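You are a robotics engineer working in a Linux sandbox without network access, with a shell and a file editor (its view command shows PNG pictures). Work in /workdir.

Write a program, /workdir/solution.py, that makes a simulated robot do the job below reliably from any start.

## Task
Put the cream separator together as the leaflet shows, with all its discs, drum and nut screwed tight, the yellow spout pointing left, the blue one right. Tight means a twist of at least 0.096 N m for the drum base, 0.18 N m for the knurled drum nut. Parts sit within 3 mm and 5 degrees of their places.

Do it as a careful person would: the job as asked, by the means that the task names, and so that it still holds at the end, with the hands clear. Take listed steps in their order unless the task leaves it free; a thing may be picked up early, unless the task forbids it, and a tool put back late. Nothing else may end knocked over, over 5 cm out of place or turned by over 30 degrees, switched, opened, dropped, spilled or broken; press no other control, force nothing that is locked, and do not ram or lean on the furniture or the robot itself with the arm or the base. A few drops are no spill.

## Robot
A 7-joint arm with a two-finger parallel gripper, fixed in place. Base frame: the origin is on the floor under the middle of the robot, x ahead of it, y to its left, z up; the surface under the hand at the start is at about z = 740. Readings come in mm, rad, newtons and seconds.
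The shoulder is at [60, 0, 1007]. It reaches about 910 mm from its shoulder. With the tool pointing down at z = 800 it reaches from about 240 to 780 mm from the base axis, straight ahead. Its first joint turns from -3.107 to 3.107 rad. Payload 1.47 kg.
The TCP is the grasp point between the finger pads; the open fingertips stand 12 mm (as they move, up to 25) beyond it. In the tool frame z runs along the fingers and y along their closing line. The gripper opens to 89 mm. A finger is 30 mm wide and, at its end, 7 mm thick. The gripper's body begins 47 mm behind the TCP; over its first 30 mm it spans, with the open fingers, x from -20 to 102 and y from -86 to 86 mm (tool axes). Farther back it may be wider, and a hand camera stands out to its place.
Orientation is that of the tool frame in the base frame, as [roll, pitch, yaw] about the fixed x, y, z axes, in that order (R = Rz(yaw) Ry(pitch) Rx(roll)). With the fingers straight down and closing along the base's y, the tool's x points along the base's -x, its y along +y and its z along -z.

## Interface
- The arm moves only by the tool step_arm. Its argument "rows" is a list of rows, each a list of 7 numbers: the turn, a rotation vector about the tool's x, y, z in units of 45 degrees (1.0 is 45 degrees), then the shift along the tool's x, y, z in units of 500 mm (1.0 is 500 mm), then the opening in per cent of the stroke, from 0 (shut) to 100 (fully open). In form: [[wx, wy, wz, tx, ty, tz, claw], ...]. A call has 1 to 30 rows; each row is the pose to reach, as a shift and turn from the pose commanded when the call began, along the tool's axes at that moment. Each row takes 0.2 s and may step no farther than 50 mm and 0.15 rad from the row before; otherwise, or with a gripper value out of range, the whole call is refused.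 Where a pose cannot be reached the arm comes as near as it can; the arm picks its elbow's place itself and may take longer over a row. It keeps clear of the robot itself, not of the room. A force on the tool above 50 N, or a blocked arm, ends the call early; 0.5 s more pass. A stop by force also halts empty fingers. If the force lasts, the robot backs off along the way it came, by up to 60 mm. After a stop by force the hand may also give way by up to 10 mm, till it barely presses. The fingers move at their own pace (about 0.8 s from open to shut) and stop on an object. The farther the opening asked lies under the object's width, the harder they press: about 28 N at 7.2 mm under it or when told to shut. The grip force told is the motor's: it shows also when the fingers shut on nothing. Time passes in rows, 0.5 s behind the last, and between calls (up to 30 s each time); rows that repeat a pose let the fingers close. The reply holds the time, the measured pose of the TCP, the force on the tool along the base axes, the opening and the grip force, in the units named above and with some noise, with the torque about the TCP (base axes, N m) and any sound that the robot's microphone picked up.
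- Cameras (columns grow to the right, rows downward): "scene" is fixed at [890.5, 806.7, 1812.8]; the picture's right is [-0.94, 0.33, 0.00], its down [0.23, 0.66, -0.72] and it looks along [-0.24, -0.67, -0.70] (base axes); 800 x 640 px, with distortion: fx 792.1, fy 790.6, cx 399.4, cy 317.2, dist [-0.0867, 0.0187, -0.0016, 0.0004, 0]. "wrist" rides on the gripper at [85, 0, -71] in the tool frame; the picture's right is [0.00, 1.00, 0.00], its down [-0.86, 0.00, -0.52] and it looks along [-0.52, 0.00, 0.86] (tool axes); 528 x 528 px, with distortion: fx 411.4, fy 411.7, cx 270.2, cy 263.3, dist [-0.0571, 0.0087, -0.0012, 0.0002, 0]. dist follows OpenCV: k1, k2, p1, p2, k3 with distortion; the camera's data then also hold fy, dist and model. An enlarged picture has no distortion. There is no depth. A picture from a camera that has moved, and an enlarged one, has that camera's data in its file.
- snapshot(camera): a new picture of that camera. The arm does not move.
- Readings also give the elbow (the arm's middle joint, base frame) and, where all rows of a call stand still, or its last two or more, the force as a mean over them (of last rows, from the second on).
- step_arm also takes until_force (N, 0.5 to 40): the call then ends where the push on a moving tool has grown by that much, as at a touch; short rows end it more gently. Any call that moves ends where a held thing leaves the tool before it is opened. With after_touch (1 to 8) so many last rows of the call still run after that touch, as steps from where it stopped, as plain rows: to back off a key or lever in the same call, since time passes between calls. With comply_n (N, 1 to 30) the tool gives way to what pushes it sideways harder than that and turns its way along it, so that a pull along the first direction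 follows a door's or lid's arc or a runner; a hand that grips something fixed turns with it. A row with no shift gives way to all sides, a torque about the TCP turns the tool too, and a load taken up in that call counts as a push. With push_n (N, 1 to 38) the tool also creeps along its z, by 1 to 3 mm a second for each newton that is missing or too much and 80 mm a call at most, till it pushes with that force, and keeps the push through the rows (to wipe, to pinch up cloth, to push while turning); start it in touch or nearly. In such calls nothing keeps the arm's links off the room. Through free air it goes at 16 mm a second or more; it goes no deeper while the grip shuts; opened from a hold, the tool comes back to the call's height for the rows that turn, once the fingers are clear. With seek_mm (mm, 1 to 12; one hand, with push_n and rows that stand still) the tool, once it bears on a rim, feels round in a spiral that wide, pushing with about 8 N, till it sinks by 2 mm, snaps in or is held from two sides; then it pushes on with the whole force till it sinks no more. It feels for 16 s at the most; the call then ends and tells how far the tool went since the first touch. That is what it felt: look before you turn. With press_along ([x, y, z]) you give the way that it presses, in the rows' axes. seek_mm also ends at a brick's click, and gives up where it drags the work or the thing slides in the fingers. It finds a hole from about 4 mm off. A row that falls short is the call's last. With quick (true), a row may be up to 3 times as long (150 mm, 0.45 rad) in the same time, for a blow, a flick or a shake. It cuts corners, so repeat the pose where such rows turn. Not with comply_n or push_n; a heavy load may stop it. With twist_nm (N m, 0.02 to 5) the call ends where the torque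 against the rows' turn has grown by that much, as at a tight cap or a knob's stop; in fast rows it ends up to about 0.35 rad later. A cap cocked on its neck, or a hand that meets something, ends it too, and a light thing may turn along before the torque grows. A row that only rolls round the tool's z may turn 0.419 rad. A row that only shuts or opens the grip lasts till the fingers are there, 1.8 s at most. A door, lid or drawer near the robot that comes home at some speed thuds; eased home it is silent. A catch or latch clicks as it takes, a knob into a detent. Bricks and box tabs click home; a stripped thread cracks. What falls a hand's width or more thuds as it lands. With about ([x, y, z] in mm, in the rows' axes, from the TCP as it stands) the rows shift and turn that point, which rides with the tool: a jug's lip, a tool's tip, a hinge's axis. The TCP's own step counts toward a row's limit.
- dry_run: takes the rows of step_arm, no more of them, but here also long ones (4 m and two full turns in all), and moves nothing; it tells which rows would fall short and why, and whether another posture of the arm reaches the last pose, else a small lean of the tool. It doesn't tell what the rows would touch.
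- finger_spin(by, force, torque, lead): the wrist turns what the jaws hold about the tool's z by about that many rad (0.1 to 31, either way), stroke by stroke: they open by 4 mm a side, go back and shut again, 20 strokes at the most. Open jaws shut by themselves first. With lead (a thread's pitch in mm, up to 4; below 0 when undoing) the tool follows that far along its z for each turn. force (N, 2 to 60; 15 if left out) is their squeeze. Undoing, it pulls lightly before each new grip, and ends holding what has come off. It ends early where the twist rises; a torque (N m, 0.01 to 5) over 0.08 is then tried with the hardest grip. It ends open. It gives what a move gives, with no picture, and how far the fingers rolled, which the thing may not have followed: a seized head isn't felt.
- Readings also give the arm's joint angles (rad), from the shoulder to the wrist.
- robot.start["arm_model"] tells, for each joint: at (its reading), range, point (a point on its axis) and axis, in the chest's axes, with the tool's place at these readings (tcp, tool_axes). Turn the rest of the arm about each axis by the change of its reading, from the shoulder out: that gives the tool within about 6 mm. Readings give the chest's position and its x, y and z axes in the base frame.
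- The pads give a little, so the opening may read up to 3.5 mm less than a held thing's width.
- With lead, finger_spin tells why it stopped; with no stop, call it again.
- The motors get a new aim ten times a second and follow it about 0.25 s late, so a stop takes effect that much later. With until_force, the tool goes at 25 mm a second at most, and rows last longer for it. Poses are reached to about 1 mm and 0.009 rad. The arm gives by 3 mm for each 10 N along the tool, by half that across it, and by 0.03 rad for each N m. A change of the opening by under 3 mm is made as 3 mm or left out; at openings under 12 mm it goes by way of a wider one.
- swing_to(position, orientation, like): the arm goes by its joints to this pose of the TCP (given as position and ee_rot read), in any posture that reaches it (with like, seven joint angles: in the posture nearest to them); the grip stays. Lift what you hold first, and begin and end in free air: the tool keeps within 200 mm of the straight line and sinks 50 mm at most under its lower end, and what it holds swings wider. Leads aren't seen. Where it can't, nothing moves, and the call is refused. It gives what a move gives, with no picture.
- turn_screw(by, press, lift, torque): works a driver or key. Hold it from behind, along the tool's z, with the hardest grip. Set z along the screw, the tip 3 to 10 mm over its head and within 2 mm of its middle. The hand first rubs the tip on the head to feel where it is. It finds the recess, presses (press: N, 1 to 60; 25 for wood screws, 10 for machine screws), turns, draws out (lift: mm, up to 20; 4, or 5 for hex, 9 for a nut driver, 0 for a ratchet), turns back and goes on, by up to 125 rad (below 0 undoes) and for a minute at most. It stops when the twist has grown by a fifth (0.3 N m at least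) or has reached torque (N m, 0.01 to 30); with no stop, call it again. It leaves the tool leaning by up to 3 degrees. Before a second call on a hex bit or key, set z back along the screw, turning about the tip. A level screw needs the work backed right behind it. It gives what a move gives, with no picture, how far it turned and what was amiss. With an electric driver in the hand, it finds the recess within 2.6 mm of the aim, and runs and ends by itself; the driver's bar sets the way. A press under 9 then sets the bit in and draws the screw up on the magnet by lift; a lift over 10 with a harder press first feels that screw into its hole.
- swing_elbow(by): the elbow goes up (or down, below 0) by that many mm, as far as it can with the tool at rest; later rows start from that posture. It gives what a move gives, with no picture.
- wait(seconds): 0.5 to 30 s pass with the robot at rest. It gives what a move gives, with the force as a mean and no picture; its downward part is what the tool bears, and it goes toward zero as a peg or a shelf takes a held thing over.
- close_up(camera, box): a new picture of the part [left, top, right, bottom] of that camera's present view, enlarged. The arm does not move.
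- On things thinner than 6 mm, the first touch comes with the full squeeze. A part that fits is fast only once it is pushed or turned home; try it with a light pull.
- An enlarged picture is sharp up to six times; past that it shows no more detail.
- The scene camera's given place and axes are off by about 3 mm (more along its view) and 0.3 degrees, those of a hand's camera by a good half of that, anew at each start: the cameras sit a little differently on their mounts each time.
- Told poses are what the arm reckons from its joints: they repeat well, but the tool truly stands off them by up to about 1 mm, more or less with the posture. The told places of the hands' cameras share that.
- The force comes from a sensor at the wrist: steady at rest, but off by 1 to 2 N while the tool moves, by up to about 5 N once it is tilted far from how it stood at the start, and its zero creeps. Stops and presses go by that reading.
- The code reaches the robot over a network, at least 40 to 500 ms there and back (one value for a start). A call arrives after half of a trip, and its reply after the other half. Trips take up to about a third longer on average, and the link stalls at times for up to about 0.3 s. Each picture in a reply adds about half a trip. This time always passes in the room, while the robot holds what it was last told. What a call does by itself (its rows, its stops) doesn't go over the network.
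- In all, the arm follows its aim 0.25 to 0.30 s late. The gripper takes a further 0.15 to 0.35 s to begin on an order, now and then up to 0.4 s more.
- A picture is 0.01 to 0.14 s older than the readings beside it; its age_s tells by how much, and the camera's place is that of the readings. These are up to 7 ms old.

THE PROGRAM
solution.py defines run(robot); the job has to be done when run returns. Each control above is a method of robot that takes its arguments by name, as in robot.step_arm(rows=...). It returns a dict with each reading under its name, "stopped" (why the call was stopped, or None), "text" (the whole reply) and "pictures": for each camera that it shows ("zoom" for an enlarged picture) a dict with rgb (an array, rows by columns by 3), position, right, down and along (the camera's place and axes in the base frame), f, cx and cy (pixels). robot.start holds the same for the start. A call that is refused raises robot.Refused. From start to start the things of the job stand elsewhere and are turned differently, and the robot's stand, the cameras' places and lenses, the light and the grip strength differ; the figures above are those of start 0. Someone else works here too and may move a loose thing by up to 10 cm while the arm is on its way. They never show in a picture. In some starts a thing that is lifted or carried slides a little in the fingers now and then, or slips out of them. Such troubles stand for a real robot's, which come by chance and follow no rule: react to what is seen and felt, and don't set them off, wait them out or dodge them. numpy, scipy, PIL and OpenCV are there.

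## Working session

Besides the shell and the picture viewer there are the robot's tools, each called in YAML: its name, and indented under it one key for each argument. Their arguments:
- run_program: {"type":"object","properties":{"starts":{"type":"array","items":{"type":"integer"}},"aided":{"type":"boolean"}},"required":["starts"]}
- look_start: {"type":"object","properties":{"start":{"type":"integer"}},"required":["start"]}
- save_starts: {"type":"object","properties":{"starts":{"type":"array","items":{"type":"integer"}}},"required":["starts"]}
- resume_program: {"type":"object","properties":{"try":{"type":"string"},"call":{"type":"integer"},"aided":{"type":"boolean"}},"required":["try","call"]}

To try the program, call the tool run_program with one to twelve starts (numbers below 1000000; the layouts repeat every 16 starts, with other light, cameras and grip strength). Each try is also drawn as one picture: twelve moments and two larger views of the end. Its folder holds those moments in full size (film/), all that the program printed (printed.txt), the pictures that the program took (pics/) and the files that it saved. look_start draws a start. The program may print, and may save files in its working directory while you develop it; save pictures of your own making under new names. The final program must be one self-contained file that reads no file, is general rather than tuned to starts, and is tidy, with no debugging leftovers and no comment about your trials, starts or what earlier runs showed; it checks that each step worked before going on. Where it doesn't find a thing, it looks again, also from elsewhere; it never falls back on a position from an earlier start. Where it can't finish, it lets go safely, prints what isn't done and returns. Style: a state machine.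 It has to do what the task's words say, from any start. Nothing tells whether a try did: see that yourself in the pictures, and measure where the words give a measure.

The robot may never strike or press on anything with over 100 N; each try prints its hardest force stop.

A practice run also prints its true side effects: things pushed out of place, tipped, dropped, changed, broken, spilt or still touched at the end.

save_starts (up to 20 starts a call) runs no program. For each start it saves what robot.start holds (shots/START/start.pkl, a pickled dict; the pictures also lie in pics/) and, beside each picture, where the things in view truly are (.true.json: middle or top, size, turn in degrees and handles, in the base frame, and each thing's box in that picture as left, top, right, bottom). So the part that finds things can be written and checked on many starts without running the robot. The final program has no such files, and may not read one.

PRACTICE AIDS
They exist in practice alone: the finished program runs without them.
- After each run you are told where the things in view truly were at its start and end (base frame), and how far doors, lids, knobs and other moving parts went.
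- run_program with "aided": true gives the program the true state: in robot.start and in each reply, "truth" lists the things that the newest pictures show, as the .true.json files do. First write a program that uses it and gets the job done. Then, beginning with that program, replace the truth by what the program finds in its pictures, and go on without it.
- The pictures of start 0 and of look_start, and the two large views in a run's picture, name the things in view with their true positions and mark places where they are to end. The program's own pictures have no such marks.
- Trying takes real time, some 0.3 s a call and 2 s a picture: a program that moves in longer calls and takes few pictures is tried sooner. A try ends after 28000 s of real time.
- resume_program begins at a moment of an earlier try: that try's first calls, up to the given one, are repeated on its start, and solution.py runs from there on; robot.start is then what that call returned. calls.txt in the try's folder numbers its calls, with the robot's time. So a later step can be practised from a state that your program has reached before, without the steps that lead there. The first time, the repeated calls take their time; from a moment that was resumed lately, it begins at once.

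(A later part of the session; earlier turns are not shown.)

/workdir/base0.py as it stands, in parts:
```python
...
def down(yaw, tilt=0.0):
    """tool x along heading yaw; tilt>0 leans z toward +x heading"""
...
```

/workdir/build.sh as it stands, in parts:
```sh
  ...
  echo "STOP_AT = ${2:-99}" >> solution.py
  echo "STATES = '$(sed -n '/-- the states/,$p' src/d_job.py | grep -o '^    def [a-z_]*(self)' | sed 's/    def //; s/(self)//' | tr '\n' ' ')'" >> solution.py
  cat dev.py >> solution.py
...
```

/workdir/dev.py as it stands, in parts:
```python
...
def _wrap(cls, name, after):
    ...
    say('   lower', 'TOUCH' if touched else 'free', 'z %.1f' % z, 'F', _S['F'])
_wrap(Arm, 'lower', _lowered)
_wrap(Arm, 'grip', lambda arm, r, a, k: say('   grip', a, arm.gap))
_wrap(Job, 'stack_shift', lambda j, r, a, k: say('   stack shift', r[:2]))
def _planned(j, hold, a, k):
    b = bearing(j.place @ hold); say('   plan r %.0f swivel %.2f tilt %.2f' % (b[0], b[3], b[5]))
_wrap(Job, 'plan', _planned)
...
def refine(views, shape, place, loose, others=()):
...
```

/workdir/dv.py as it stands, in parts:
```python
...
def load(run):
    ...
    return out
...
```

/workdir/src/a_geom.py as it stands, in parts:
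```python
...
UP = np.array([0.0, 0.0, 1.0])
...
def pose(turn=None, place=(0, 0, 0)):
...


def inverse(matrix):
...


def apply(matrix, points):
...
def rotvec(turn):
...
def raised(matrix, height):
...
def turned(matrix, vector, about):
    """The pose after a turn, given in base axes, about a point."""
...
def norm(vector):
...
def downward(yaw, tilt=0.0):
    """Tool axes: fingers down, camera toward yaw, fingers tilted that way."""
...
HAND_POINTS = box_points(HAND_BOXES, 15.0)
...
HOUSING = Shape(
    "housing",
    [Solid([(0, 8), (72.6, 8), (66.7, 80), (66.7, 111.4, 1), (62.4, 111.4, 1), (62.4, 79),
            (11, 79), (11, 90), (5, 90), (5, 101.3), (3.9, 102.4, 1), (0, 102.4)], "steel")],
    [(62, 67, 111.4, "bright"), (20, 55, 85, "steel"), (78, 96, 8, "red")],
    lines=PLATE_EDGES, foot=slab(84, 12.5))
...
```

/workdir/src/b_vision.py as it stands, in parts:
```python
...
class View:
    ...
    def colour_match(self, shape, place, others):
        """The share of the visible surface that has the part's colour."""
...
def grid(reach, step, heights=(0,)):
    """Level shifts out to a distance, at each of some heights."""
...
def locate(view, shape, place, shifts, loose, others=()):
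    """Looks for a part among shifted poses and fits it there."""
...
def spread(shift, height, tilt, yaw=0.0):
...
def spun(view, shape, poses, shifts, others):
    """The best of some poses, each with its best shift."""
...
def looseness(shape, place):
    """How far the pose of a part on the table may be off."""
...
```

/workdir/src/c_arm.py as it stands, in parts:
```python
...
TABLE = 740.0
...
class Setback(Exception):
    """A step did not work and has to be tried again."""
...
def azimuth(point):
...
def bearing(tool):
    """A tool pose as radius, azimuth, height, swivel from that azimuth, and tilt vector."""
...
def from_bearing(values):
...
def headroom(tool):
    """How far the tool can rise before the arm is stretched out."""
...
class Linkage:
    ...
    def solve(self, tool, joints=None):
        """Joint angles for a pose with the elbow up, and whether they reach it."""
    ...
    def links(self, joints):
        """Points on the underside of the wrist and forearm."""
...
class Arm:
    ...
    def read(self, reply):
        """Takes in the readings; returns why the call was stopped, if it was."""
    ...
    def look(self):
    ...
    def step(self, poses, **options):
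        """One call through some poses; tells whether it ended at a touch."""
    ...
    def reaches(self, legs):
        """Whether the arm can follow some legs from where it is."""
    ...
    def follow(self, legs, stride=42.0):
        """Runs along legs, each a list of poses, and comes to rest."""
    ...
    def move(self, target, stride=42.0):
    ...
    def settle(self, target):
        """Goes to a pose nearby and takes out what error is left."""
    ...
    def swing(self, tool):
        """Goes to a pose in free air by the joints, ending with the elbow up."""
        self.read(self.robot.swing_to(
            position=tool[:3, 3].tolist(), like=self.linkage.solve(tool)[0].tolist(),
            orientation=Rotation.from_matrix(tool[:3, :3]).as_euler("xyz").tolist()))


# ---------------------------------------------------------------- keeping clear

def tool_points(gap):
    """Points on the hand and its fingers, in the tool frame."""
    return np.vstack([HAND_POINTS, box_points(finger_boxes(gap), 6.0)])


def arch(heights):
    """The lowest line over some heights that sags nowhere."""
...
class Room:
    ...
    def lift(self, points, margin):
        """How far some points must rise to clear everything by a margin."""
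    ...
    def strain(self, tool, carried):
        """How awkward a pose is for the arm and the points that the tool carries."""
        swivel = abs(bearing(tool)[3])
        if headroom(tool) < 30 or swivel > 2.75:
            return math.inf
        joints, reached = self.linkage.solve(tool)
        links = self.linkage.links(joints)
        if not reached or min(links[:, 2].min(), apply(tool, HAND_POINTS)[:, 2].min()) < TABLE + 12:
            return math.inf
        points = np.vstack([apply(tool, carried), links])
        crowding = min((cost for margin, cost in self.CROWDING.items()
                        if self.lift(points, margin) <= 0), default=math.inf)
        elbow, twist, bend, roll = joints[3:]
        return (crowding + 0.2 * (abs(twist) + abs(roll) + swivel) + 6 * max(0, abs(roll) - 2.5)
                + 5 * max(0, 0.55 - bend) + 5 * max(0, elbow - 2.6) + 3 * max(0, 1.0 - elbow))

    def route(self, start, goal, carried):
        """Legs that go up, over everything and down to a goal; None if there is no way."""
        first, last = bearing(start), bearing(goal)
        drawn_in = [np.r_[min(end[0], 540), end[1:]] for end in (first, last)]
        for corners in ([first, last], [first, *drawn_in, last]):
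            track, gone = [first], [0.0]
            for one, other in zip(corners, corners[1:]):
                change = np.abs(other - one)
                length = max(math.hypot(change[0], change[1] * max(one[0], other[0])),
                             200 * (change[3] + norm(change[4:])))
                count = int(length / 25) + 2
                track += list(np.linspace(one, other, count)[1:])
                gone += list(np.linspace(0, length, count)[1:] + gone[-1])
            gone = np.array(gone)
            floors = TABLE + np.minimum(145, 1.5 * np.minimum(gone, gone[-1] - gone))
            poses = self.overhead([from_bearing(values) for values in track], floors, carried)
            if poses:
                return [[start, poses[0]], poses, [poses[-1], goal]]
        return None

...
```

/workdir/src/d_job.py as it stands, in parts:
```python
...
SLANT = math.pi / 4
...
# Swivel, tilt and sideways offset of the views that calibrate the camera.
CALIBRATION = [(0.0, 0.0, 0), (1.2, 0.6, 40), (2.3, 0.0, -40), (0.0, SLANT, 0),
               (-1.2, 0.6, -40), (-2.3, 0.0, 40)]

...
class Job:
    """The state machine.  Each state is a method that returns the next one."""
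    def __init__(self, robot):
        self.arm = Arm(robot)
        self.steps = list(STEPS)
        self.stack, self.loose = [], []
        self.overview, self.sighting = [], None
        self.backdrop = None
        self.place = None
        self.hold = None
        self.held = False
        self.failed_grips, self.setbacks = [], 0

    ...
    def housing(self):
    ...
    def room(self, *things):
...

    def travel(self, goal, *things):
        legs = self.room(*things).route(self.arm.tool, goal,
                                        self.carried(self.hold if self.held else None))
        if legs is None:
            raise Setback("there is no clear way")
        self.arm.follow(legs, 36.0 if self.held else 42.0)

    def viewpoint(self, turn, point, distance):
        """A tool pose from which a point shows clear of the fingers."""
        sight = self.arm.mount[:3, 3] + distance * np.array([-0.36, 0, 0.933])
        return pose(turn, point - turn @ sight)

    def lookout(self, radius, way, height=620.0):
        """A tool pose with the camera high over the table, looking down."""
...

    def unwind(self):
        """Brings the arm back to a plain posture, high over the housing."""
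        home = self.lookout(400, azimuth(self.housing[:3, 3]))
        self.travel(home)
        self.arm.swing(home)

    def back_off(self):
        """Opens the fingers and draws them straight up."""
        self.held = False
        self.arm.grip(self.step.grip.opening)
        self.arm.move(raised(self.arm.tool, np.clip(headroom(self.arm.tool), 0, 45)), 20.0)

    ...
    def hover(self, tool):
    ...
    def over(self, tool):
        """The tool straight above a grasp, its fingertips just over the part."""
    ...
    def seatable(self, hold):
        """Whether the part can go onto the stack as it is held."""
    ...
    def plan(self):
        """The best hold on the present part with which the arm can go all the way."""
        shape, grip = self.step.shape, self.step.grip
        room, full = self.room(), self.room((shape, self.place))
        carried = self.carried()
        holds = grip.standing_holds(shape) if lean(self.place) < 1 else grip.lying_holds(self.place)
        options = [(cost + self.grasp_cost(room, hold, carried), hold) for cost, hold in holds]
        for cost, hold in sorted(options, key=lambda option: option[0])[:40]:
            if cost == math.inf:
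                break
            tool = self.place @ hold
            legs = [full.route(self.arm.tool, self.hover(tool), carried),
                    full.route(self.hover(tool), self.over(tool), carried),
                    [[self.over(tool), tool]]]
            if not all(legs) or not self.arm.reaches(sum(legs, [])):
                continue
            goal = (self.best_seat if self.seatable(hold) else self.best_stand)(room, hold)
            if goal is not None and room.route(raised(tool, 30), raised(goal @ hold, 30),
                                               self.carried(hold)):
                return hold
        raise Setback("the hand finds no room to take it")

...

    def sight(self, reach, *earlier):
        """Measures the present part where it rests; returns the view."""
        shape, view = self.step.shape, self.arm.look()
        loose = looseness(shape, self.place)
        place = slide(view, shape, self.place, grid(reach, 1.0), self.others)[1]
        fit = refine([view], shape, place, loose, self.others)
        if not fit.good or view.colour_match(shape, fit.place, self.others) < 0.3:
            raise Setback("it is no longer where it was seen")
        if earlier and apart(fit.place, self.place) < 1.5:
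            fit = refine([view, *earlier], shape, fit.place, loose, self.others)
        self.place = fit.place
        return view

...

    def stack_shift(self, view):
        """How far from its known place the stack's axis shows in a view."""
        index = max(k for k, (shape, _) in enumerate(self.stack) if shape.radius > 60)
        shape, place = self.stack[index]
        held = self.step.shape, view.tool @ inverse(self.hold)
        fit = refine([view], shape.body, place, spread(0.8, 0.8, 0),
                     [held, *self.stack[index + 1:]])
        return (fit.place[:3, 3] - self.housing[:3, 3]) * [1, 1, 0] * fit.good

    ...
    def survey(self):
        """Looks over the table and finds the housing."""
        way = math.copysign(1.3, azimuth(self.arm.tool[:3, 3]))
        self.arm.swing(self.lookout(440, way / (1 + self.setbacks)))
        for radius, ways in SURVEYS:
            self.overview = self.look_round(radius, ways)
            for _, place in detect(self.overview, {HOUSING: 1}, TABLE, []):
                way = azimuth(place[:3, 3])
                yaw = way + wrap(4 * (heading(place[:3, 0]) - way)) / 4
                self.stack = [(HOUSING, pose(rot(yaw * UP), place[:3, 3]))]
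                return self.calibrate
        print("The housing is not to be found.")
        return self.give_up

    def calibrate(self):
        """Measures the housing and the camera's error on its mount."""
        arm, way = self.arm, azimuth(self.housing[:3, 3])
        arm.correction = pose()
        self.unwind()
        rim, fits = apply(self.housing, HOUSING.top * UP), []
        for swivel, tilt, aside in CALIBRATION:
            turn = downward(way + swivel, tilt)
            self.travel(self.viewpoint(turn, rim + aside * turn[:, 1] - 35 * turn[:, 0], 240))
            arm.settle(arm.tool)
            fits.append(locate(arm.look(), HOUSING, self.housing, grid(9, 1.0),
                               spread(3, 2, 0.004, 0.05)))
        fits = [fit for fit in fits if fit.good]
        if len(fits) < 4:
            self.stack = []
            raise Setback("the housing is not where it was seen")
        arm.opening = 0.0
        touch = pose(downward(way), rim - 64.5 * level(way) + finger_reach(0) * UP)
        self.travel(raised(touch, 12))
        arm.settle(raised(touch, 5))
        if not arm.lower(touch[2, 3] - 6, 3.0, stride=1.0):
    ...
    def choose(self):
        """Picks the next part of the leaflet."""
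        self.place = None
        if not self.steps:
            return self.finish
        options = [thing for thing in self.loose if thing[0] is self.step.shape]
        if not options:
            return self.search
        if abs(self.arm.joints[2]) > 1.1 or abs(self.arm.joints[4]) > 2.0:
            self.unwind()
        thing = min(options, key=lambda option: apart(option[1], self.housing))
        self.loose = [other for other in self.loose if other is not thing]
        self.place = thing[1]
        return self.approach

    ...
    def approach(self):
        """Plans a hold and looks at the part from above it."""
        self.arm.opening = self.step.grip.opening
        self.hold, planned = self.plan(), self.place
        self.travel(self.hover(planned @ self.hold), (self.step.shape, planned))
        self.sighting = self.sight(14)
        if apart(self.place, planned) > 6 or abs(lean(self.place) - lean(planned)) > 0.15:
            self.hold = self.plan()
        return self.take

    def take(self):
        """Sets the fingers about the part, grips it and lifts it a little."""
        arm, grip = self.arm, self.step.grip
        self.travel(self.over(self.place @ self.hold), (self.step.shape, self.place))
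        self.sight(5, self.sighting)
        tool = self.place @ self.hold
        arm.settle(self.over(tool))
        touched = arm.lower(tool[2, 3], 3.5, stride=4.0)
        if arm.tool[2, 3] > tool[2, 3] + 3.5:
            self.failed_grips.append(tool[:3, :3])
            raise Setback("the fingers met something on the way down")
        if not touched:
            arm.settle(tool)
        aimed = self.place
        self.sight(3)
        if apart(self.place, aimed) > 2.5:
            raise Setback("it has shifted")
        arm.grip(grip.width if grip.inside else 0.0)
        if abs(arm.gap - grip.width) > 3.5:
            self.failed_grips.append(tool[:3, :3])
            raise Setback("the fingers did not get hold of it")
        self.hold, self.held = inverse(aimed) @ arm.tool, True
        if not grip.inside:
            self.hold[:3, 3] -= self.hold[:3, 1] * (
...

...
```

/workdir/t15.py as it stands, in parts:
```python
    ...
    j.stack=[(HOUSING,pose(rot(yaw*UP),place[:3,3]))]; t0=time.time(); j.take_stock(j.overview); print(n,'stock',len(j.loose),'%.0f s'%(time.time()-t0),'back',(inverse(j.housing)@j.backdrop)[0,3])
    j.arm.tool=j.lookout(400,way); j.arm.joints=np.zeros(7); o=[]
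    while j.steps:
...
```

View /workdir/v/a.png

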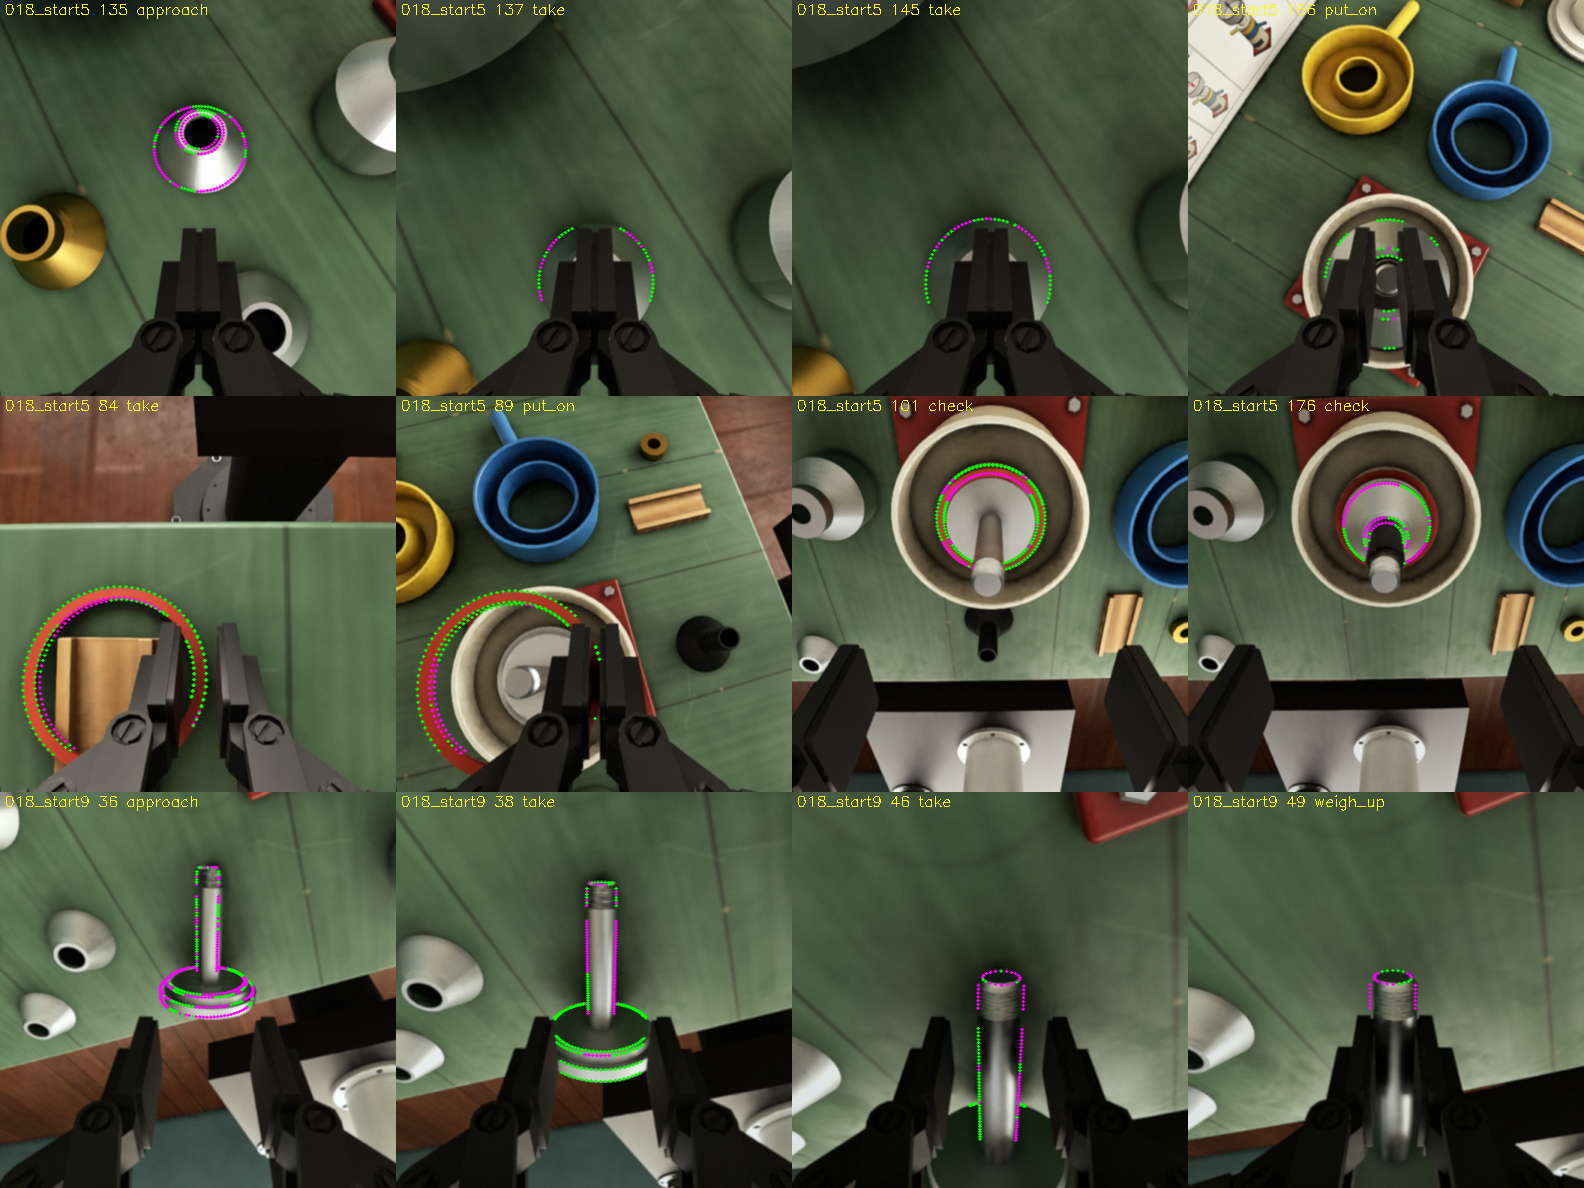

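```bash
cd /workdir && cat > ed.py <<'E'
import sys
def sub(path, *pairs):
    s=open(path).read()
    for a,b in zip(pairs[::2],pairs[1::2]):
        assert s.count(a)==1,(s.count(a),a[:80])
        s=s.replace(a,b)
    open(path,'w').write(s)
def swap(path, start, end, new):
    s=open(path).read(); assert s.count(start)==1,(s.count(start),start); i=s.index(start); j=s.index(end,i+len(start)) if end else len(s)
    open(path,'w').write(s[:i]+new+s[j:])
G,V,A,J='src/a_geom.py','src/b_vision.py','src/c_arm.py','src/d_job.py'
E
python3 - <<'E'
from ed import *
swap(A,'    def route(self',None,'''    def routes(self, start, goal, carried, may_tilt=True):
        """Ways to a goal, each as legs that go up, over everything and down."""
        first, last = bearing(start), bearing(goal)
        drawn_in = [np.r_[min(end[0], 540), end[1:]] for end in (first, last)]
        upright = [np.r_[end[:4], 0.2 * end[4:]] for end in drawn_in]
        for stops in ([], drawn_in, upright) if may_tilt else ([], drawn_in):
            track, gone = [first], [0.0]
            for one, other in zip([first, *stops], [*stops, last]):
                change = np.abs(other - one)
                length = max(math.hypot(change[0], change[1] * max(one[0], other[0])),
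                             200 * (change[3] + norm(change[4:])))
                count = int(length / 25) + 2
                track += list(np.linspace(one, other, count)[1:])
                gone += list(np.linspace(0, length, count)[1:] + gone[-1])
            gone = np.array(gone)
            floors = TABLE + np.minimum(145, 1.5 * np.minimum(gone, gone[-1] - gone))
            poses = self.overhead([from_bearing(values) for values in track], floors, carried)
            if poses:
                yield [[start, poses[0]], poses, [poses[-1], goal]]

    def overhead(self, poses, floors, carried):
        """The poses raised till they clear things and floors, as far as the arm reaches.
        None if that is not far enough, or if the wrist would pass through its dead centre."""
        joints, wanted, needed = None, [], []
        for tool, floor in zip(poses, floors):
            joints = self.linkage.solve(tool, joints)[0]
            points = np.vstack([apply(tool, carried), self.linkage.links(joints)])
            lowest = points[:, 2].min()
            wanted.append(max(0, self.lift(points, 26), floor - lowest))
            needed.append(max(self.lift(points, 9), TABLE - lowest))
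        heights = np.array([tool[2, 3] for tool in poses])
        lifts = np.minimum(arch(heights + wanted) - heights, [headroom(tool) for tool in poses])
        if (lifts < needed).any():
            return None
        poses, joints, bends = [raised(tool, lift) for tool, lift in zip(poses, lifts)], None, []
        for tool in poses:
            joints = self.linkage.solve(tool, joints)[0]
            bends.append(joints[5])
        return poses if min(bends) >= min(0.35, bends[0] - 0.1, bends[-1] - 0.1) else None
''')
sub(A,'''        if not reached or min(links[:, 2].min(), apply(tool, HAND_POINTS)[:, 2].min()) < TABLE + 12:
            return math.inf
''','''        lowest = min(links[:, 2].min(), apply(tool, HAND_POINTS)[:, 2].min())
        if not reached or joints[5] < 0.3 or lowest < TABLE + 12:
            return math.inf
''',
'''        self.read(self.robot.swing_to(
            position=tool[:3, 3].tolist(), like=self.linkage.solve(tool)[0].tolist(),
            orientation=Rotation.from_matrix(tool[:3, :3]).as_euler("xyz").tolist()))
''','''        try:
            self.read(self.robot.swing_to(
                position=tool[:3, 3].tolist(), like=self.linkage.solve(tool)[0].tolist(),
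                orientation=Rotation.from_matrix(tool[:3, :3]).as_euler("xyz").tolist()))
        except self.robot.Refused:
            return False
        return True

    @property
    def wound_up(self):
        return abs(self.joints[2]) > 1.1 or abs(self.joints[4]) > 2.2 or self.joints[5] < 0.1
''','"""Goes to a pose in free air by the joints, ending with the elbow up."""','"""Goes to a pose in free air by the joints, elbow up; tells whether it could."""')
swap(J,'    def travel(self','    def viewpoint','''    def travel(self, goal, *things):
        """Goes to a pose by the first clear way that the arm can follow."""
        carried = self.carried(self.hold if self.held else None)
        for legs in self.room(*things).routes(self.arm.tool, goal, carried, not self.held):
            if self.arm.reaches(legs):
                return self.arm.follow(legs, 36.0 if self.held else 42.0)
        raise Setback("there is no clear way")

''')
swap(J,'    def unwind(self','    def back_off','''    def unwind(self, way):
        """Brings the arm to a plain posture, high over the table near an azimuth."""
        arm = self.arm
        if self.stack:
            try:
                self.travel(self.lookout(460, azimuth(arm.tool[:3, 3])))
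            except Setback:
                arm.move(raised(arm.tool, min(headroom(arm.tool), TABLE + 450 - arm.tool[2, 3])))
        if not any(arm.swing(self.lookout(460, way + aside))
                   for aside in (0, 0.3, -0.3, 0.7, -0.7, 1.2, -1.2)):
            raise Setback("the arm cannot swing round")

''')
sub(J,'''        way = math.copysign(1.3, azimuth(self.arm.tool[:3, 3]))
        self.arm.swing(self.lookout(440, way / (1 + self.setbacks)))
''','''        self.unwind(azimuth(self.arm.tool[:3, 3]))
''','''        self.unwind()
        rim, fits''','''        if arm.wound_up:
            self.unwind(way)
        rim, fits''',
'''        if abs(self.arm.joints[2]) > 1.1 or abs(self.arm.joints[4]) > 2.0:
            self.unwind()
''','''        if self.arm.wound_up:
            self.unwind(azimuth(self.housing[:3, 3]))
''',
'''            self.travel(self.viewpoint(turn, rim + aside * turn[:, 1] - 35 * turn[:, 0], 240))
            arm.settle(arm.tool)
            fits.append(locate(arm.look(), HOUSING, self.housing, grid(9, 1.0),
                               spread(3, 2, 0.004, 0.05)))
''','''            tool = self.viewpoint(turn, rim + aside * turn[:, 1] - 35 * turn[:, 0], 240)
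            if self.room().strain(tool, self.carried()) < 4:
                self.travel(tool)
                fits.append(locate(arm.look(), HOUSING, self.housing, grid(9, 1.0),
                                   spread(3, 2, 0.004, 0.05)))
''',
'''CALIBRATION = [(0.0, 0.0, 0), (1.2, 0.6, 40), (2.3, 0.0, -40), (0.0, SLANT, 0),
               (-1.2, 0.6, -40), (-2.3, 0.0, 40)]''','''CALIBRATION = [(2.2, 0.2, -40), (1.3, SLANT, 40), (0.7, 0.3, 0), (0.0, -0.1, 0),
               (-0.7, 0.3, 0), (-1.3, SLANT, -40), (-2.2, 0.2, 40)]''',
'''            legs = [full.route(self.arm.tool, self.hover(tool), carried),
                    full.route(self.hover(tool), self.over(tool), carried),
                    [[self.over(tool), tool]]]
            if not all(legs) or not self.arm.reaches(sum(legs, [])):
                continue
            goal = (self.best_seat if self.seatable(hold) else self.best_stand)(room, hold)
            if goal is not None and room.route(raised(tool, 30), raised(goal @ hold, 30),
                                               self.carried(hold)):
                return hold
''','''            hover, over = self.hover(tool), self.over(tool)
            ways = itertools.product(full.routes(self.arm.tool, hover, carried),
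                                     itertools.islice(full.routes(hover, over, carried), 1))
            if not any(self.arm.reaches([*to, *down, [over, tool]]) for to, down in ways):
                continue
            goal = (self.best_seat if self.seatable(hold) else self.best_stand)(room, hold)
            if goal is not None and any(room.routes(raised(tool, 30), raised(goal @ hold, 30),
                                                    self.carried(hold), False)):
                return hold
''')
swap(J,'    def sight(self','    def stack_shift','''    def sight(self, reach):
        """Measures the present part where it rests, or sees that it is still there if
        the fingers hide much of it."""
        shape, view = self.step.shape, self.arm.look()
        loose = looseness(shape, self.place)
        fit = refine([view], shape, self.place, loose, self.others)
        if fit.shown < 0.6:
            if fit.shown > 0.15 and fit.support < 0.3:
                raise Setback("it is no longer where it was seen")
            return
        fit = locate(view, shape, self.place, grid(reach, 1.0), loose, self.others)
        if not fit.good or view.colour_match(shape, fit.place, self.others) < 0.3:
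            raise Setback("it is no longer where it was seen")
        self.place = fit.place

    def sight_held(self):
        """Measures the part in the fingers; returns the view."""
        shape, grip, view = self.step.shape, self.step.grip, self.arm.look()
        if abs(self.arm.gap - grip.width) > 3.5:
            self.held = False
            raise Setback("it is not in the fingers")
        expected = view.tool @ inverse(self.hold)
        yaw = 0.03 if shape.keyed else 0.0
        fit = refine([view], shape, expected, spread(1.0, 0.7, 0.015, yaw))
        if fit.support < 0.7:
            pad, axis = apply(view.tool, [0, 0, grip.reach - 8]), view.tool[:3, 1]
            most = 0.3 if self.seatable(self.hold) else 1.9
            swung = [turned(expected, swing * axis, pad) for swing in np.arange(-most, most, 0.05)]
            slid = spun(view, shape, swung, grid(5, 1.0, np.arange(-10, 3, 1.5)), ())
            slid = refine([view], shape, slid, spread(3, 3, 0.1, 3 * yaw))
            if slid.support > fit.support + 0.08:
                fit = slid
        if fit.support < 0.45:
            self.held = not grip.inside
            raise Setback("it does not show in the fingers")
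        self.hold = inverse(fit.place) @ view.tool
        return view

''')
sub(J,'        self.sighting = self.sight(14)\n','        self.sight(14)\n','self.sight(5, self.sighting)','self.sight(4)','self.overview, self.sighting = [], None','self.overview = []')
s=open('dev.py').read()
s=s.replace("_wrap(Arm, 'lower', _lowered)","""_wrap(Arm, 'lower', _lowered)
_res = open('res.txt', 'w')
def _stepped(arm, r, a, k):
    m = a[0][-1]; print(_S['n'], len(a[0]), list(k), np.round(arm.tool[:3, 3] - m[:3, 3], 2).tolist(), np.round(1000 * rotvec(arm.tool[:3, :3] @ m[:3, :3].T)).tolist(), file=_res, flush=True)
_wrap(Arm, 'step', _stepped)""")
open('dev.py','w').write(s)
E
sh build.sh dev 4; cat > t16.py <<'E'
exec(open('dv.py').read())
class Fake:
    class Refused(Exception): pass
    def __init__(s,n): s.start=pickle.load(open(f'shots/{n}/start.pkl','rb'))
j=Job(Fake(0))
for r in (430,490,550):
    j.stack=[(HOUSING,pose(None,[60+r,0,740]))]; rim=apply(j.housing,111*UP); room=j.room(); o=[]; last=j.lookout(440,1.3)
    for sw,t,a in CALIBRATION:
        turn=downward(sw,t); tool=j.viewpoint(turn, rim + a * turn[:, 1] - 35 * turn[:, 0], 240)
        o.append('%.1f(j6 %.1f, %d routes)'%(room.strain(tool,j.carried()),j.arm.linkage.solve(tool)[0][5],len(list(room.routes(last,tool,j.carried()))))); last=tool
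    print(r,o)
E
python3 t16.py; python3 t15.py 9 2
```

```text
430 ['1.0(j6 1.4, 3 routes)', '0.9(j6 1.4, 3 routes)', '0.4(j6 1.0, 3 routes)', '0.0(j6 1.3, 3 routes)', '0.4(j6 1.0, 3 routes)', '0.9(j6 1.4, 3 routes)', '1.0(j6 1.4, 3 routes)']
490 ['1.0(j6 1.4, 3 routes)', '0.9(j6 1.4, 3 routes)', '0.4(j6 0.9, 3 routes)', '0.0(j6 1.3, 3 routes)', '0.4(j6 0.9, 3 routes)', '0.9(j6 1.4, 3 routes)', '1.0(j6 1.4, 3 routes)']
550 ['1.0(j6 1.5, 3 routes)', '0.9(j6 1.4, 3 routes)', '0.4(j6 0.9, 3 routes)', '0.0(j6 1.4, 3 routes)', '0.4(j6 0.9, 3 routes)', '0.9(j6 1.4, 3 routes)', '1.0(j6 1.5, 3 routes)']
9 stock 19 25 s back 390.49597142946766Traceback (most recent call last):
  File "/workdir/t15.py", line 13, in <module>
    j.choose(); j.arm.opening=j.step.grip.opening; t0=time.time()
    ~~~~~~~~^^
  File "/workdir/src/d_job.py", line 419, in choose
    self.unwind(azimuth(self.housing[:3, 3]))
    ~~~~~~~~~~~^^^^^^^^^^^^^^^^^^^^^^^^^^^^^^
  File "/workdir/src/d_job.py", line 214, in unwind
    self.travel(self.lookout(460, azimuth(arm.tool[:3, 3])))
    ~~~~~~~~~~~^^^^^^^^^^^^^^^^^^^^^^^^^^^^^^^^^^^^^^^^^^^^^
  File "/workdir/src/d_job.py", line 188, in travel
    return self.arm.follow(legs, 36.0 if self.held else 42.0)
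           ~~~~~~~~~~~~~~~^^^^^^^^^^^^^^^^^^^^^^^^^^^^^^^^^^^
  File "/workdir/src/c_arm.py", line 174, in follow
    self.step(poses[:count])
    ~~~~~~~~~^^^^^^^^^^^^^^^
  File "/workdir/src/c_arm.py", line 149, in step
    stopped = self.read(self.robot.step_arm(rows=self.rows(poses), **options))
                        ^^^^^^^^^^^^^^^^^^^
AttributeError: 'Fake' object has no attribute 'step_arm'
```

```bash
cd /workdir && sed -i 's/j.arm.joints=np.zeros(7)/j.arm.joints=np.ones(7)/' t15.py && python3 t15.py 9 2
```

```text
9 stock 19 28 s back 390.49597142946766
base r368 s-0.7 t-0.2 c10.8>s-1.8 t1.4 r320 lean0.25(1s); ring r301 s2.2 t0.8 c6.1>s1.9 t0.8(0s); cone r576 s0.3 t-0.0 c0.1>s-0.0 t0.0(0s); disc r597 s-0.9 t0.8 c0.9>s-0.8 t0.8(0s); disc r529 s-1.0 t0.8 c0.9>s-0.8 t0.8(0s); disc r427 s1.2 t0.8 c1.0>s1.1 t0.8(0s); disc r520 s1.2 t0.8 c0.9>s1.1 t0.8(0s); disc r442 s1.3 t0.8 c1.0>s1.1 t0.8(0s); disc r624 s0.8 t0.8 c0.9>s0.8 t0.8(0s); disc r539 s1.1 t0.8 c0.9>s1.1 t0.8(0s); disc r669 s0.0 t-0.0 c0.0>s-0.0 t0.0(0s); cover r333 s-0.1 t0.0 c0.6>s-0.0 t0.0(0s); nut r392 s-0.1 t-0.0 c0.5>s-0.0 t0.0(0s); spout r523 s0.1 t-0.0 c0.2>s-0.4 t0.0(1s); spout r660 s-0.5 t0.0 c1.1>s2.3 t0.0(0s); chamber r641 s-0.1 t0.0 c0.0>s-0.0 t0.0(0s); float r506 s0.0 t0.0 c0.0>s-0.0 t0.0(0s); bowl r767 s0.4 t0.3 c0.3>s0.1 t0.2(2s); tap r705 s-0.1 t0.3 c0.0>s-0.0 t0.2(0s)
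2 stock 19 27 s back 342.60909972511695
base r359 s1.2 t0.6 c11.2>s-0.0 t-1.0 r391 lean0.25(1s); ring r414 s1.1 t0.8 c3.6>s1.0 t0.8(0s); cone r513 s1.5 t0.0 c0.6>s0.2 t0.0(0s); disc r608 s-0.9 t0.8 c0.9>s-0.9 t0.8(0s); disc r554 s1.0 t0.8 c0.9>s1.0 t0.8(0s); disc r473 s1.1 t0.8 c1.0>s1.0 t0.8(0s); disc r659 s0.9 t0.8 c0.8>s0.7 t0.8(0s); disc r553 s1.0 t0.8 c0.9>s1.0 t0.8(0s); disc r632 s0.8 t0.8 c0.9>s0.7 t0.8(0s); disc r793 s0.7 t0.8 c0.7>s0.7 t0.8(0s); disc r709 s-0.0 t-0.0 c0.5>s-0.1 t0.0(0s); cover r369 s0.0 t0.0 c0.0>s-0.1 t0.0(0s); nut r436 s-0.0 t-0.0 c0.2>s-0.1 t0.0(0s); spout r512 s-0.5 t0.0 c0.5>s-0.8 t0.0(1s); spout r692 s-0.5 t0.3 c1.2>s2.2 t0.3(2s); chamber r613 s0.1 t0.0 c0.0>s-0.1 t0.0(0s); float r493 s-0.1 t0.0 c0.0>s-0.1 t0.0(0s); bowl r809 s-0.3 t0.5 c0.1>s-0.2 t0.5(2s); tap r715 s0.1 t0.2 c0.0>s-0.1 t0.2(0s)
```

run_program:
  starts: [0,1,6,9]
  aided: true

```text
start 0: the program ran to its end; ended at 533 s after 314 calls; force stops 0; side effects: none; picture: runs/019_start0/film.png
truly, at the start (base frame, mm): rubber ring middle [193.0, -267.0, 752.0], turned -135.0 degrees; disc cone middle [331.0, -177.0, 773.0], turned -128.0 degrees; separator disc middle [456.0, 42.0, 752.0], turned -145.0 degrees; separator disc middle [536.0, 87.0, 752.0], turned -138.0 degrees; separator disc middle [670.0, 223.0, 752.0], turned -102.0 degrees; separator disc middle [485.0, -184.0, 752.0], turned -97.0 degrees; separator disc middle [687.0, 18.0, 752.0], turned -36.0 degrees; separator disc middle [814.0, 75.0, 752.0], turned -81.0 degrees; separator disc middle [557.0, -59.0, 752.0], turned 8.0 degrees; brass disc middle [829.0, -69.0, 758.0], turned -132.0 degrees; drum cover middle [547.0, -385.0, 778.0], turned 102.0 degrees;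 milk spout middle [246.0, -440.0, 764.0], turned -139.0 degrees; cream spout middle [407.0, -558.0, 760.0], turned -148.0 degrees; float chamber middle [-7.0, -539.0, 767.0], turned -7.0 degrees; float middle [51.0, -396.0, 754.0], turned -148.0 degrees; separator bowl middle [785.0, -238.0, 791.0], turned 44.0 degrees
truly, at the end (base frame, mm): rubber ring middle [416.0, -288.0, 840.0], turned -122.0 degrees; disc cone middle [416.0, -288.0, 878.0], turned -143.0 degrees; separator disc middle [456.0, 42.0, 752.0], turned -145.0 degrees; separator disc middle [536.0, 87.0, 752.0], turned -138.0 degrees; separator disc middle [670.0, 223.0, 752.0], turned -102.0 degrees; separator disc middle [485.0, -184.0, 752.0], turned -97.0 degrees; separator disc middle [687.0, 18.0, 752.0], turned -36.0 degrees; separator disc middle [814.0, 75.0, 752.0], turned -81.0 degrees; separator disc middle [557.0, -59.0, 752.0], turned 8.0 degrees; brass disc middle [829.0, -69.0, 758.0], turned -132.0 degrees; drum cover middle [547.0, -385.0, 778.0], turned 102.0 degrees; milk spout middle [246.0, -440.0, 764.0], turned -139.0 degrees; cream spout middle [407.0, -558.0, 760.0], turned -148.0 degrees; float chamber middle [-7.0, -539.0, 767.0], turned -7.0 degrees; float middle [51.0, -396.0, 754.0], turned -148.0 degrees; separator bowl middle [785.0, -238.0, 791.0], turned 44.0 degrees
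steel disc: the hand finds no room to take it
steel disc: the hand finds no room to take it
steel disc: the hand finds no room to take it
steel disc: the hand finds no room to take it
steel disc: the hand finds no room to take it
steel disc: the hand finds no room to take it
steel disc: the hand finds no room to take it
steel disc: the hand finds no room to take it
steel disc: the hand finds no room to take it
Not done: steel disc, steel disc, steel disc, steel disc, steel disc, steel disc, steel disc, brass disc, drum cover, drum nut, blue spout, yellow spout, float chamber, float, bowl, milk tap

start 1: the program ran to its end; ended at 131 s after 84 calls; force stops 0; side effects: none; picture: runs/019_start1/film.png
truly, at the start (base frame, mm): rubber ring middle [434.0, -336.0, 742.0], turned -125.0 degrees; disc cone middle [411.0, -51.0, 773.0], turned -145.0 degrees; separator disc middle [404.0, 158.0, 752.0], turned 126.0 degrees; separator disc middle [394.0, 264.0, 752.0], turned 68.0 degrees; separator disc middle [425.0, 409.0, 752.0], turned -179.0 degrees; separator disc middle [537.0, 161.0, 752.0], turned -92.0 degrees; separator disc middle [533.0, 268.0, 752.0], turned -76.0 degrees; separator disc middle [553.0, 412.0, 752.0], turned 146.0 degrees; separator disc middle [521.0, 33.0, 752.0], turned -114.0 degrees; brass disc middle [632.0, 221.0, 758.0], turned -173.0 degrees; drum cover middle [453.0, -154.0, 778.0], turned -92.0 degrees; milk spout middle [596.0, -335.0, 764.0], turned -100.0 degrees; cream spout middle [775.0, -336.0, 760.0], turned -96.0 degrees; float chamber middle [393.0, -581.0, 767.0], turned 108.0 degrees; float middle [540.0, -625.0, 754.0], turned 88.0 degrees; separator bowl middle [728.0, 60.0, 791.0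], turned 1.0 degrees
truly, at the end (base frame, mm): rubber ring middle [434.0, -336.0, 742.0], turned -125.0 degrees; disc cone middle [411.0, -51.0, 773.0], turned -145.0 degrees; separator disc middle [404.0, 158.0, 752.0], turned 126.0 degrees; separator disc middle [394.0, 264.0, 752.0], turned 68.0 degrees; separator disc middle [425.0, 409.0, 752.0], turned -179.0 degrees; separator disc middle [537.0, 161.0, 752.0], turned -92.0 degrees; separator disc middle [533.0, 268.0, 752.0], turned -76.0 degrees; separator disc middle [553.0, 412.0, 752.0], turned 146.0 degrees; separator disc middle [521.0, 33.0, 752.0], turned -114.0 degrees; brass disc middle [632.0, 221.0, 758.0], turned -173.0 degrees; drum cover middle [453.0, -154.0, 778.0], turned -92.0 degrees; milk spout middle [596.0, -335.0, 764.0], turned -100.0 degrees; cream spout middle [775.0, -336.0, 760.0], turned -96.0 degrees; float chamber middle [393.0, -581.0, 767.0], turned 108.0 degrees; float middle [540.0, -625.0, 754.0], turned 88.0 degrees; separator bowl middle [728.0, 60.0, 791.0], turned 1.0 degrees
drum base: there is no room to stand it
drum base: there is no room to stand it
drum base: there is no room to stand it
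drum base: there is no room to stand it
drum base: there is no room to stand it
drum base: there is no room to stand it
drum base: there is no room to stand it
drum base: there is no room to stand it
drum base: there is no room to stand it
Not done: drum base, rubber ring, disc cone, steel disc, steel disc, steel disc, steel disc, steel disc, steel disc, steel disc, brass disc, drum cover, drum nut, blue spout, yellow spout, float chamber, float, bowl, milk tap

start 6: the program ran to its end; ended at 466 s after 248 calls; force stops 0; side effects: none; picture: runs/019_start6/film.png
truly, at the start (base frame, mm): rubber ring middle [341.0, -167.0, 752.0], turned -91.0 degrees; disc cone middle [283.0, 39.0, 773.0], turned -101.0 degrees; separator disc middle [314.0, 157.0, 752.0], turned -51.0 degrees; separator disc middle [303.0, 288.0, 752.0], turned -11.0 degrees; separator disc middle [305.0, 389.0, 752.0], turned -80.0 degrees; separator disc middle [418.0, 257.0, 752.0], turned -82.0 degrees; separator disc middle [417.0, 351.0, 752.0], turned 26.0 degrees; separator disc middle [467.0, 464.0, 752.0], turned -122.0 degrees; separator disc middle [596.0, 132.0, 752.0], turned -116.0 degrees; brass disc middle [553.0, 357.0, 758.0], turned 28.0 degrees; drum cover middle [326.0, -71.0, 778.0], turned -84.0 degrees; milk spout middle [473.0, -223.0, 764.0], turned -95.0 degrees; cream spout middle [653.0, -319.0, 760.0], turned -94.0 degrees; float chamber middle [425.0, -459.0, 767.0], turned -154.0 degrees; float middle [265.0, -427.0, 754.0], turned 150.0 degrees; separator bowl middle [794.0, 174.0, 791.0], turned -144.0 degrees
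truly, at the end (base frame, mm): rubber ring middle [498.0, -10.0, 840.0], turned -63.0 degrees; disc cone middle [498.0, -10.0, 878.0], turned -117.0 degrees; separator disc middle [314.0, 157.0, 752.0], turned -51.0 degrees; separator disc middle [303.0, 288.0, 752.0], turned -11.0 degrees; separator disc middle [305.0, 389.0, 752.0], turned -80.0 degrees; separator disc middle [418.0, 257.0, 752.0], turned -82.0 degrees; separator disc middle [417.0, 351.0, 752.0], turned 26.0 degrees; separator disc middle [467.0, 464.0, 752.0], turned -122.0 degrees; separator disc middle [498.0, -10.0, 861.0], turned -131.0 degrees; brass disc middle [553.0, 357.0, 758.0], turned 28.0 degrees; drum cover middle [326.0, -71.0, 778.0], turned -84.0 degrees; milk spout middle [473.0, -223.0, 764.0], turned -95.0 degrees; cream spout middle [653.0, -319.0, 760.0], turned -94.0 degrees; float chamber middle [425.0, -459.0, 767.0], turned -154.0 degrees; float middle [265.0, -427.0, 754.0], turned 150.0 degrees; separator bowl middle [794.0, 174.0, 791.0], turned -144.0 degrees
rubber ring: the hand finds no room to take it

start 9: the program ran to its end; ended at 777 s after 421 calls; force stops 0; side effects: none; picture: runs/019_start9/film.png
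truly, at the start (base frame, mm): rubber ring middle [349.0, -159.0, 748.0], turned -101.0 degrees; disc cone middle [624.0, 106.0, 773.0], turned -84.0 degrees; separator disc middle [411.0, 243.0, 752.0], turned -90.0 degrees; separator disc middle [347.0, 335.0, 752.0], turned -84.0 degrees; separator disc middle [348.0, 458.0, 752.0], turned 45.0 degrees; separator disc middle [530.0, 246.0, 752.0], turned -174.0 degrees; separator disc middle [460.0, 334.0, 752.0], turned -100.0 degrees; separator disc middle [516.0, 430.0, 752.0], turned -170.0 degrees; separator disc middle [622.0, 210.0, 752.0], turned -9.0 degrees; brass disc middle [637.0, 333.0, 758.0], turned 97.0 degrees; drum cover middle [387.0, -48.0, 778.0], turned 64.0 degrees; milk spout middle [537.0, -282.0, 764.0], turned -87.0 degrees; cream spout middle [709.0, -265.0, 760.0], turned -96.0 degrees; float chamber middle [444.0, -513.0, 767.0], turned 49.0 degrees; float middle [411.0, -364.0, 754.0], turned 66.0 degrees; separator bowl middle [845.0, 210.0, 791.0], turned 92.0 degrees
truly, at the end (base frame, mm): rubber ring middle [548.0, -10.0, 840.0], turned -69.0 degrees; disc cone middle [548.0, -10.0, 878.0], turned -117.0 degrees; separator disc middle [411.0, 243.0, 752.0], turned -90.0 degrees; separator disc middle [347.0, 335.0, 752.0], turned -84.0 degrees; separator disc middle [348.0, 458.0, 752.0], turned 45.0 degrees; separator disc middle [530.0, 246.0, 752.0], turned -174.0 degrees; separator disc middle [460.0, 334.0, 752.0], turned -100.0 degrees; separator disc middle [516.0, 430.0, 752.0], turned -170.0 degrees; separator disc middle [548.0, -10.0, 861.0], turned -24.0 degrees; brass disc middle [637.0, 333.0, 758.0], turned 97.0 degrees; drum cover middle [387.0, -48.0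, 778.0], turned 64.0 degrees; milk spout middle [537.0, -282.0, 764.0], turned -87.0 degrees; cream spout middle [709.0, -265.0, 760.0], turned -96.0 degrees; float chamber middle [444.0, -513.0, 767.0], turned 49.0 degrees; float middle [411.0, -364.0, 754.0], turned 66.0 degrees; separator bowl middle [845.0, 210.0, 791.0], turned 92.0 degrees
rubber ring: the fingers met something on the way down
```

```bash
cd /workdir; cat > l.sh <<'E'
#!/bin/sh
# sh l.sh RUN FROM TO  (times in s)
awk -v a=${2:-0} -v b=${3:-99999} '$1>=a && $1<=b' runs/$1*/out.txt | grep -v "CHOOSE\|WEIGH_UP\|^ *[0-9]* TAKE" | sed 's/  */ /g; s/ q $//; s/\[ /[/g; s/the twist at.*for/TIGHT/' | awk '{k=$0; sub(/^ ?[0-9]+ /,"",k); if (k!=p) print; p=k}' | cut -c1-${4:-130}
E
echo S0; sh l.sh 019_start0 60 175; grep -h "dry" runs/019_start0/out.txt | cut -c8-120 | sed 's/[0-9.]\+/N/g' | sort | uniq -c | sort -rn | head -5;  sh l.sh 019_start0 440 460 | head -12; echo S1;  sh l.sh 019_start1 55 112 | head -22; sed -n '25,50p' runs/019_start6/res.txt
```

```text
S0
 73 lower TOUCH z 876.9 F [0.2 0.4 0.7]
 74 calib rim 851.7 [-1. 0.1 5.3] [1.3 -0.8 1.5] housing [417.3 -287.6 740.2] yaw -45.0
 74 stock 19 of 19
 74 APPROACH drum base #47
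 74 plan r 299 swivel -0.68 tilt 0.79
 103 fit #51 base s0.48 v1.00 d[0.1 -0.1 -0.7] lean 107.9 rot 1.6 
 103 fit #51 base s0.64 v1.00 d[-1.4 -0.9 0.7] lean 107.9 rot 1.5 
 106 fit #54 base s0.52 v1.00 d[-0. 0.3 1. ] lean 108.3 rot 0.4 
 116 lower free z 36.7 F [-0.5 0.5 -0.5]
 121 fit #62 base s0.69 v1.00 d[-0.6 -0.4 0.4] lean 108.0 rot 0.4 
 123 grip (0.0,) 16.0
 125 fit #65 base s0.13 v0.83 d[0.2 -0.1 -0.4] lean 108.0 rot 0.0 
 125 fit #65 base s0.72 v0.85 d[2.1 -2.7 -28.7] lean 82.6 rot 25.4 
 125 SET_DOWN drum base #65
 131 fit #68 base s0.85 v0.85 d[-0.2 -0.1 -0.1] lean 0.2 rot 0.2 
 136 lower TOUCH z -0.7 F [0.1 0.4 -1.9]
 137 grip (38,) 38.0
 139 SEARCH drum base #71
 144 stock 19 of 19
 144 APPROACH drum base #74
 144 plan r 357 swivel -0.05 tilt -0.00
 150 fit #78 base s0.88 v1.00 d[-0.5 -0.4 -0.4] lean 0.2 rot 0.1 
 150 fit #78 base s0.88 v1.00 d[-0.6 -0.4 -0.4] lean 0.2 rot 0.1 
 153 fit #81 base s0.89 v1.00 d[-0.1 -0.4 -0.6] lean 0.2 rot 0.1 
 161 lower free z -0.2 F [0. 0.2 0. ]
 166 fit #89 base s0.86 v1.00 d[-0.5 -0.1 -0.2] lean 0.4 rot 0.2 
 168 grip (0.0,) 15.6
 170 fit #92 base s0.83 v0.80 d[-0.6 -0.9 -0.5] lean 0.4 rot 0.4 
 170 PUT_ON drum base #92
 174 fit #95 base s0.83 v0.80 d[-0. 0. -0.1] lean 0.3 rot 0.0 
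 174 fit #95 housing s0.81 v0.76 d[0.2 0.1 -0.8] lean 0.0 rot 0.0 
 174 stack shift [0.2 0.1]
 445 grip (0,) 0.0
 447 SEARCH steel disc #223
 450 stock 16 of 16
 450 APPROACH steel disc #226
 450 !! Setback the hand finds no room to take it
 450 RECOVER steel disc #234 q [-0.3 -0.7 -0.1 2.6 -0.1 0.6 0.1]
 457 grip (0,) 0.0
 459 SEARCH steel disc #236
S1
 67 lower TOUCH z 876.0 F [-0.4 0.3 0.9]
 68 calib rim 850.8 [1.2 0.1 0.4] [-0.2 0.8 -0.6] housing [596.8 -110.7 739.5] yaw 0.1
 68 stock 19 of 19
 68 APPROACH drum base #47
 68 plan r 353 swivel 0.12 tilt 0.00
 86 fit #51 base s0.90 v1.00 d[-0.5 -0.9 0.2] lean 0.1 rot 0.0 
 89 fit #54 base s0.91 v1.00 d[-0.1 0.1 -0.1] lean 0.2 rot 0.1 
 97 lower free z -0.1 F [-0.2 0.1 0.3]
 101 fit #62 base s0.89 v1.00 d[0. -0.2 -0.1] lean 0.2 rot 0.1 
 103 grip (0.0,) 15.6
 105 fit #65 base s0.88 v0.79 d[0.9 0. -0.2] lean 0.3 rot 0.3 
 105 SET_DOWN drum base #65
 105 !! Setback there is no room to stand it
 105 RECOVER drum base #65 q [-0.3 -0.3 0.4 2.6 0.2 0.8 -0.2]
 107 fit #67 base s0.91 v0.79 d[-0. -0. -0.] lean 0.3 rot 0.0 
 107 SET_DOWN drum base #67
 107 !! Setback there is no room to stand it
 107 RECOVER drum base #67 q [-0.3 -0.3 0.4 2.6 0.2 0.8 -0.3]
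 109 fit #69 base s0.91 v0.79 d[-0. -0. -0.] lean 0.3 rot 0.0 
 109 SET_DOWN drum base #69
 109 !! Setback there is no room to stand it
 109 RECOVER drum base #69 q [-0.3 -0.3 0.4 2.6 0.2 0.9 -0.3]
58 20 ['until_force'] [0.1, -0.2, -0.47] [-0.0, 0.0, 2.0]
59 5 [] [0.72, 0.15, 0.63] [5.0, -1.0, -5.0]
60 5 [] [-0.98, 0.15, -0.37] [-7.0, 1.0, 4.0]
61 5 [] [0.32, -0.05, -0.17] [5.0, -0.0, -5.0]
63 3 [] [0.3, 0.44, 0.12] [-3.0, 2.0, 0.0]
64 7 [] [-0.5, 0.0, 0.3] [2.0, 2.0, -0.0]
67 23 [] [0.45, 0.71, -0.65] [-7.0, -6.0, 0.0]
69 15 ['until_force'] [-0.62, 0.36, 9.18] [-0.0, 5.0, 2.0]
70 3 [] [0.0, 0.0, 0.0] [0.0, 0.0, 0.0]
71 6 [] [-0.3, 0.6, -0.6] [0.0, 0.0, 0.0]
73 16 [] [-0.02, -0.3, 0.35] [2.0, -1.0, 6.0]
77 11 [] [-0.18, -0.16, 0.27] [-5.0, -4.0, -4.0]
80 9 [] [-1.03, 0.21, -0.45] [-5.0, 0.0, 3.0]
82 3 [] [-0.92, 0.4, 0.4] [-6.0, 1.0, -6.0]
83 5 [] [0.68, 0.1, -0.4] [6.0, -1.0, 3.0]
84 5 [] [-0.82, 0.8, 0.5] [-6.0, 1.0, 3.0]
85 10 ['until_force'] [0.5, -0.7, 0.28] [-1.0, -1.0, -0.0]
86 5 [] [-0.02, 0.2, -0.62] [0.0, 4.0, -6.0]
87 5 [] [-0.32, -0.2, 0.48] [6.0, -1.0, 3.0]
88 5 [] [-0.42, -0.2, -0.72] [-2.0, -6.0, 3.0]
90 3 [] [0.17, 1.35, 0.09] [-1.0, -2.0, -8.0]
91 6 [] [-0.5, -0.9, 0.4] [-3.0, 1.0, -0.0]
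94 6 [] [-0.83, 1.22, 0.15] [-9.0, -1.0, 1.0]
96 15 ['until_force'] [-0.33, 0.15, 8.67] [-4.0, -0.0, 1.0]
97 3 [] [-0.4, 0.8, 0.0] [1.0, -2.0, 0.0]
98 6 [] [-0.5, -0.4, 0.1] [0.0, 0.0, 0.0]
```

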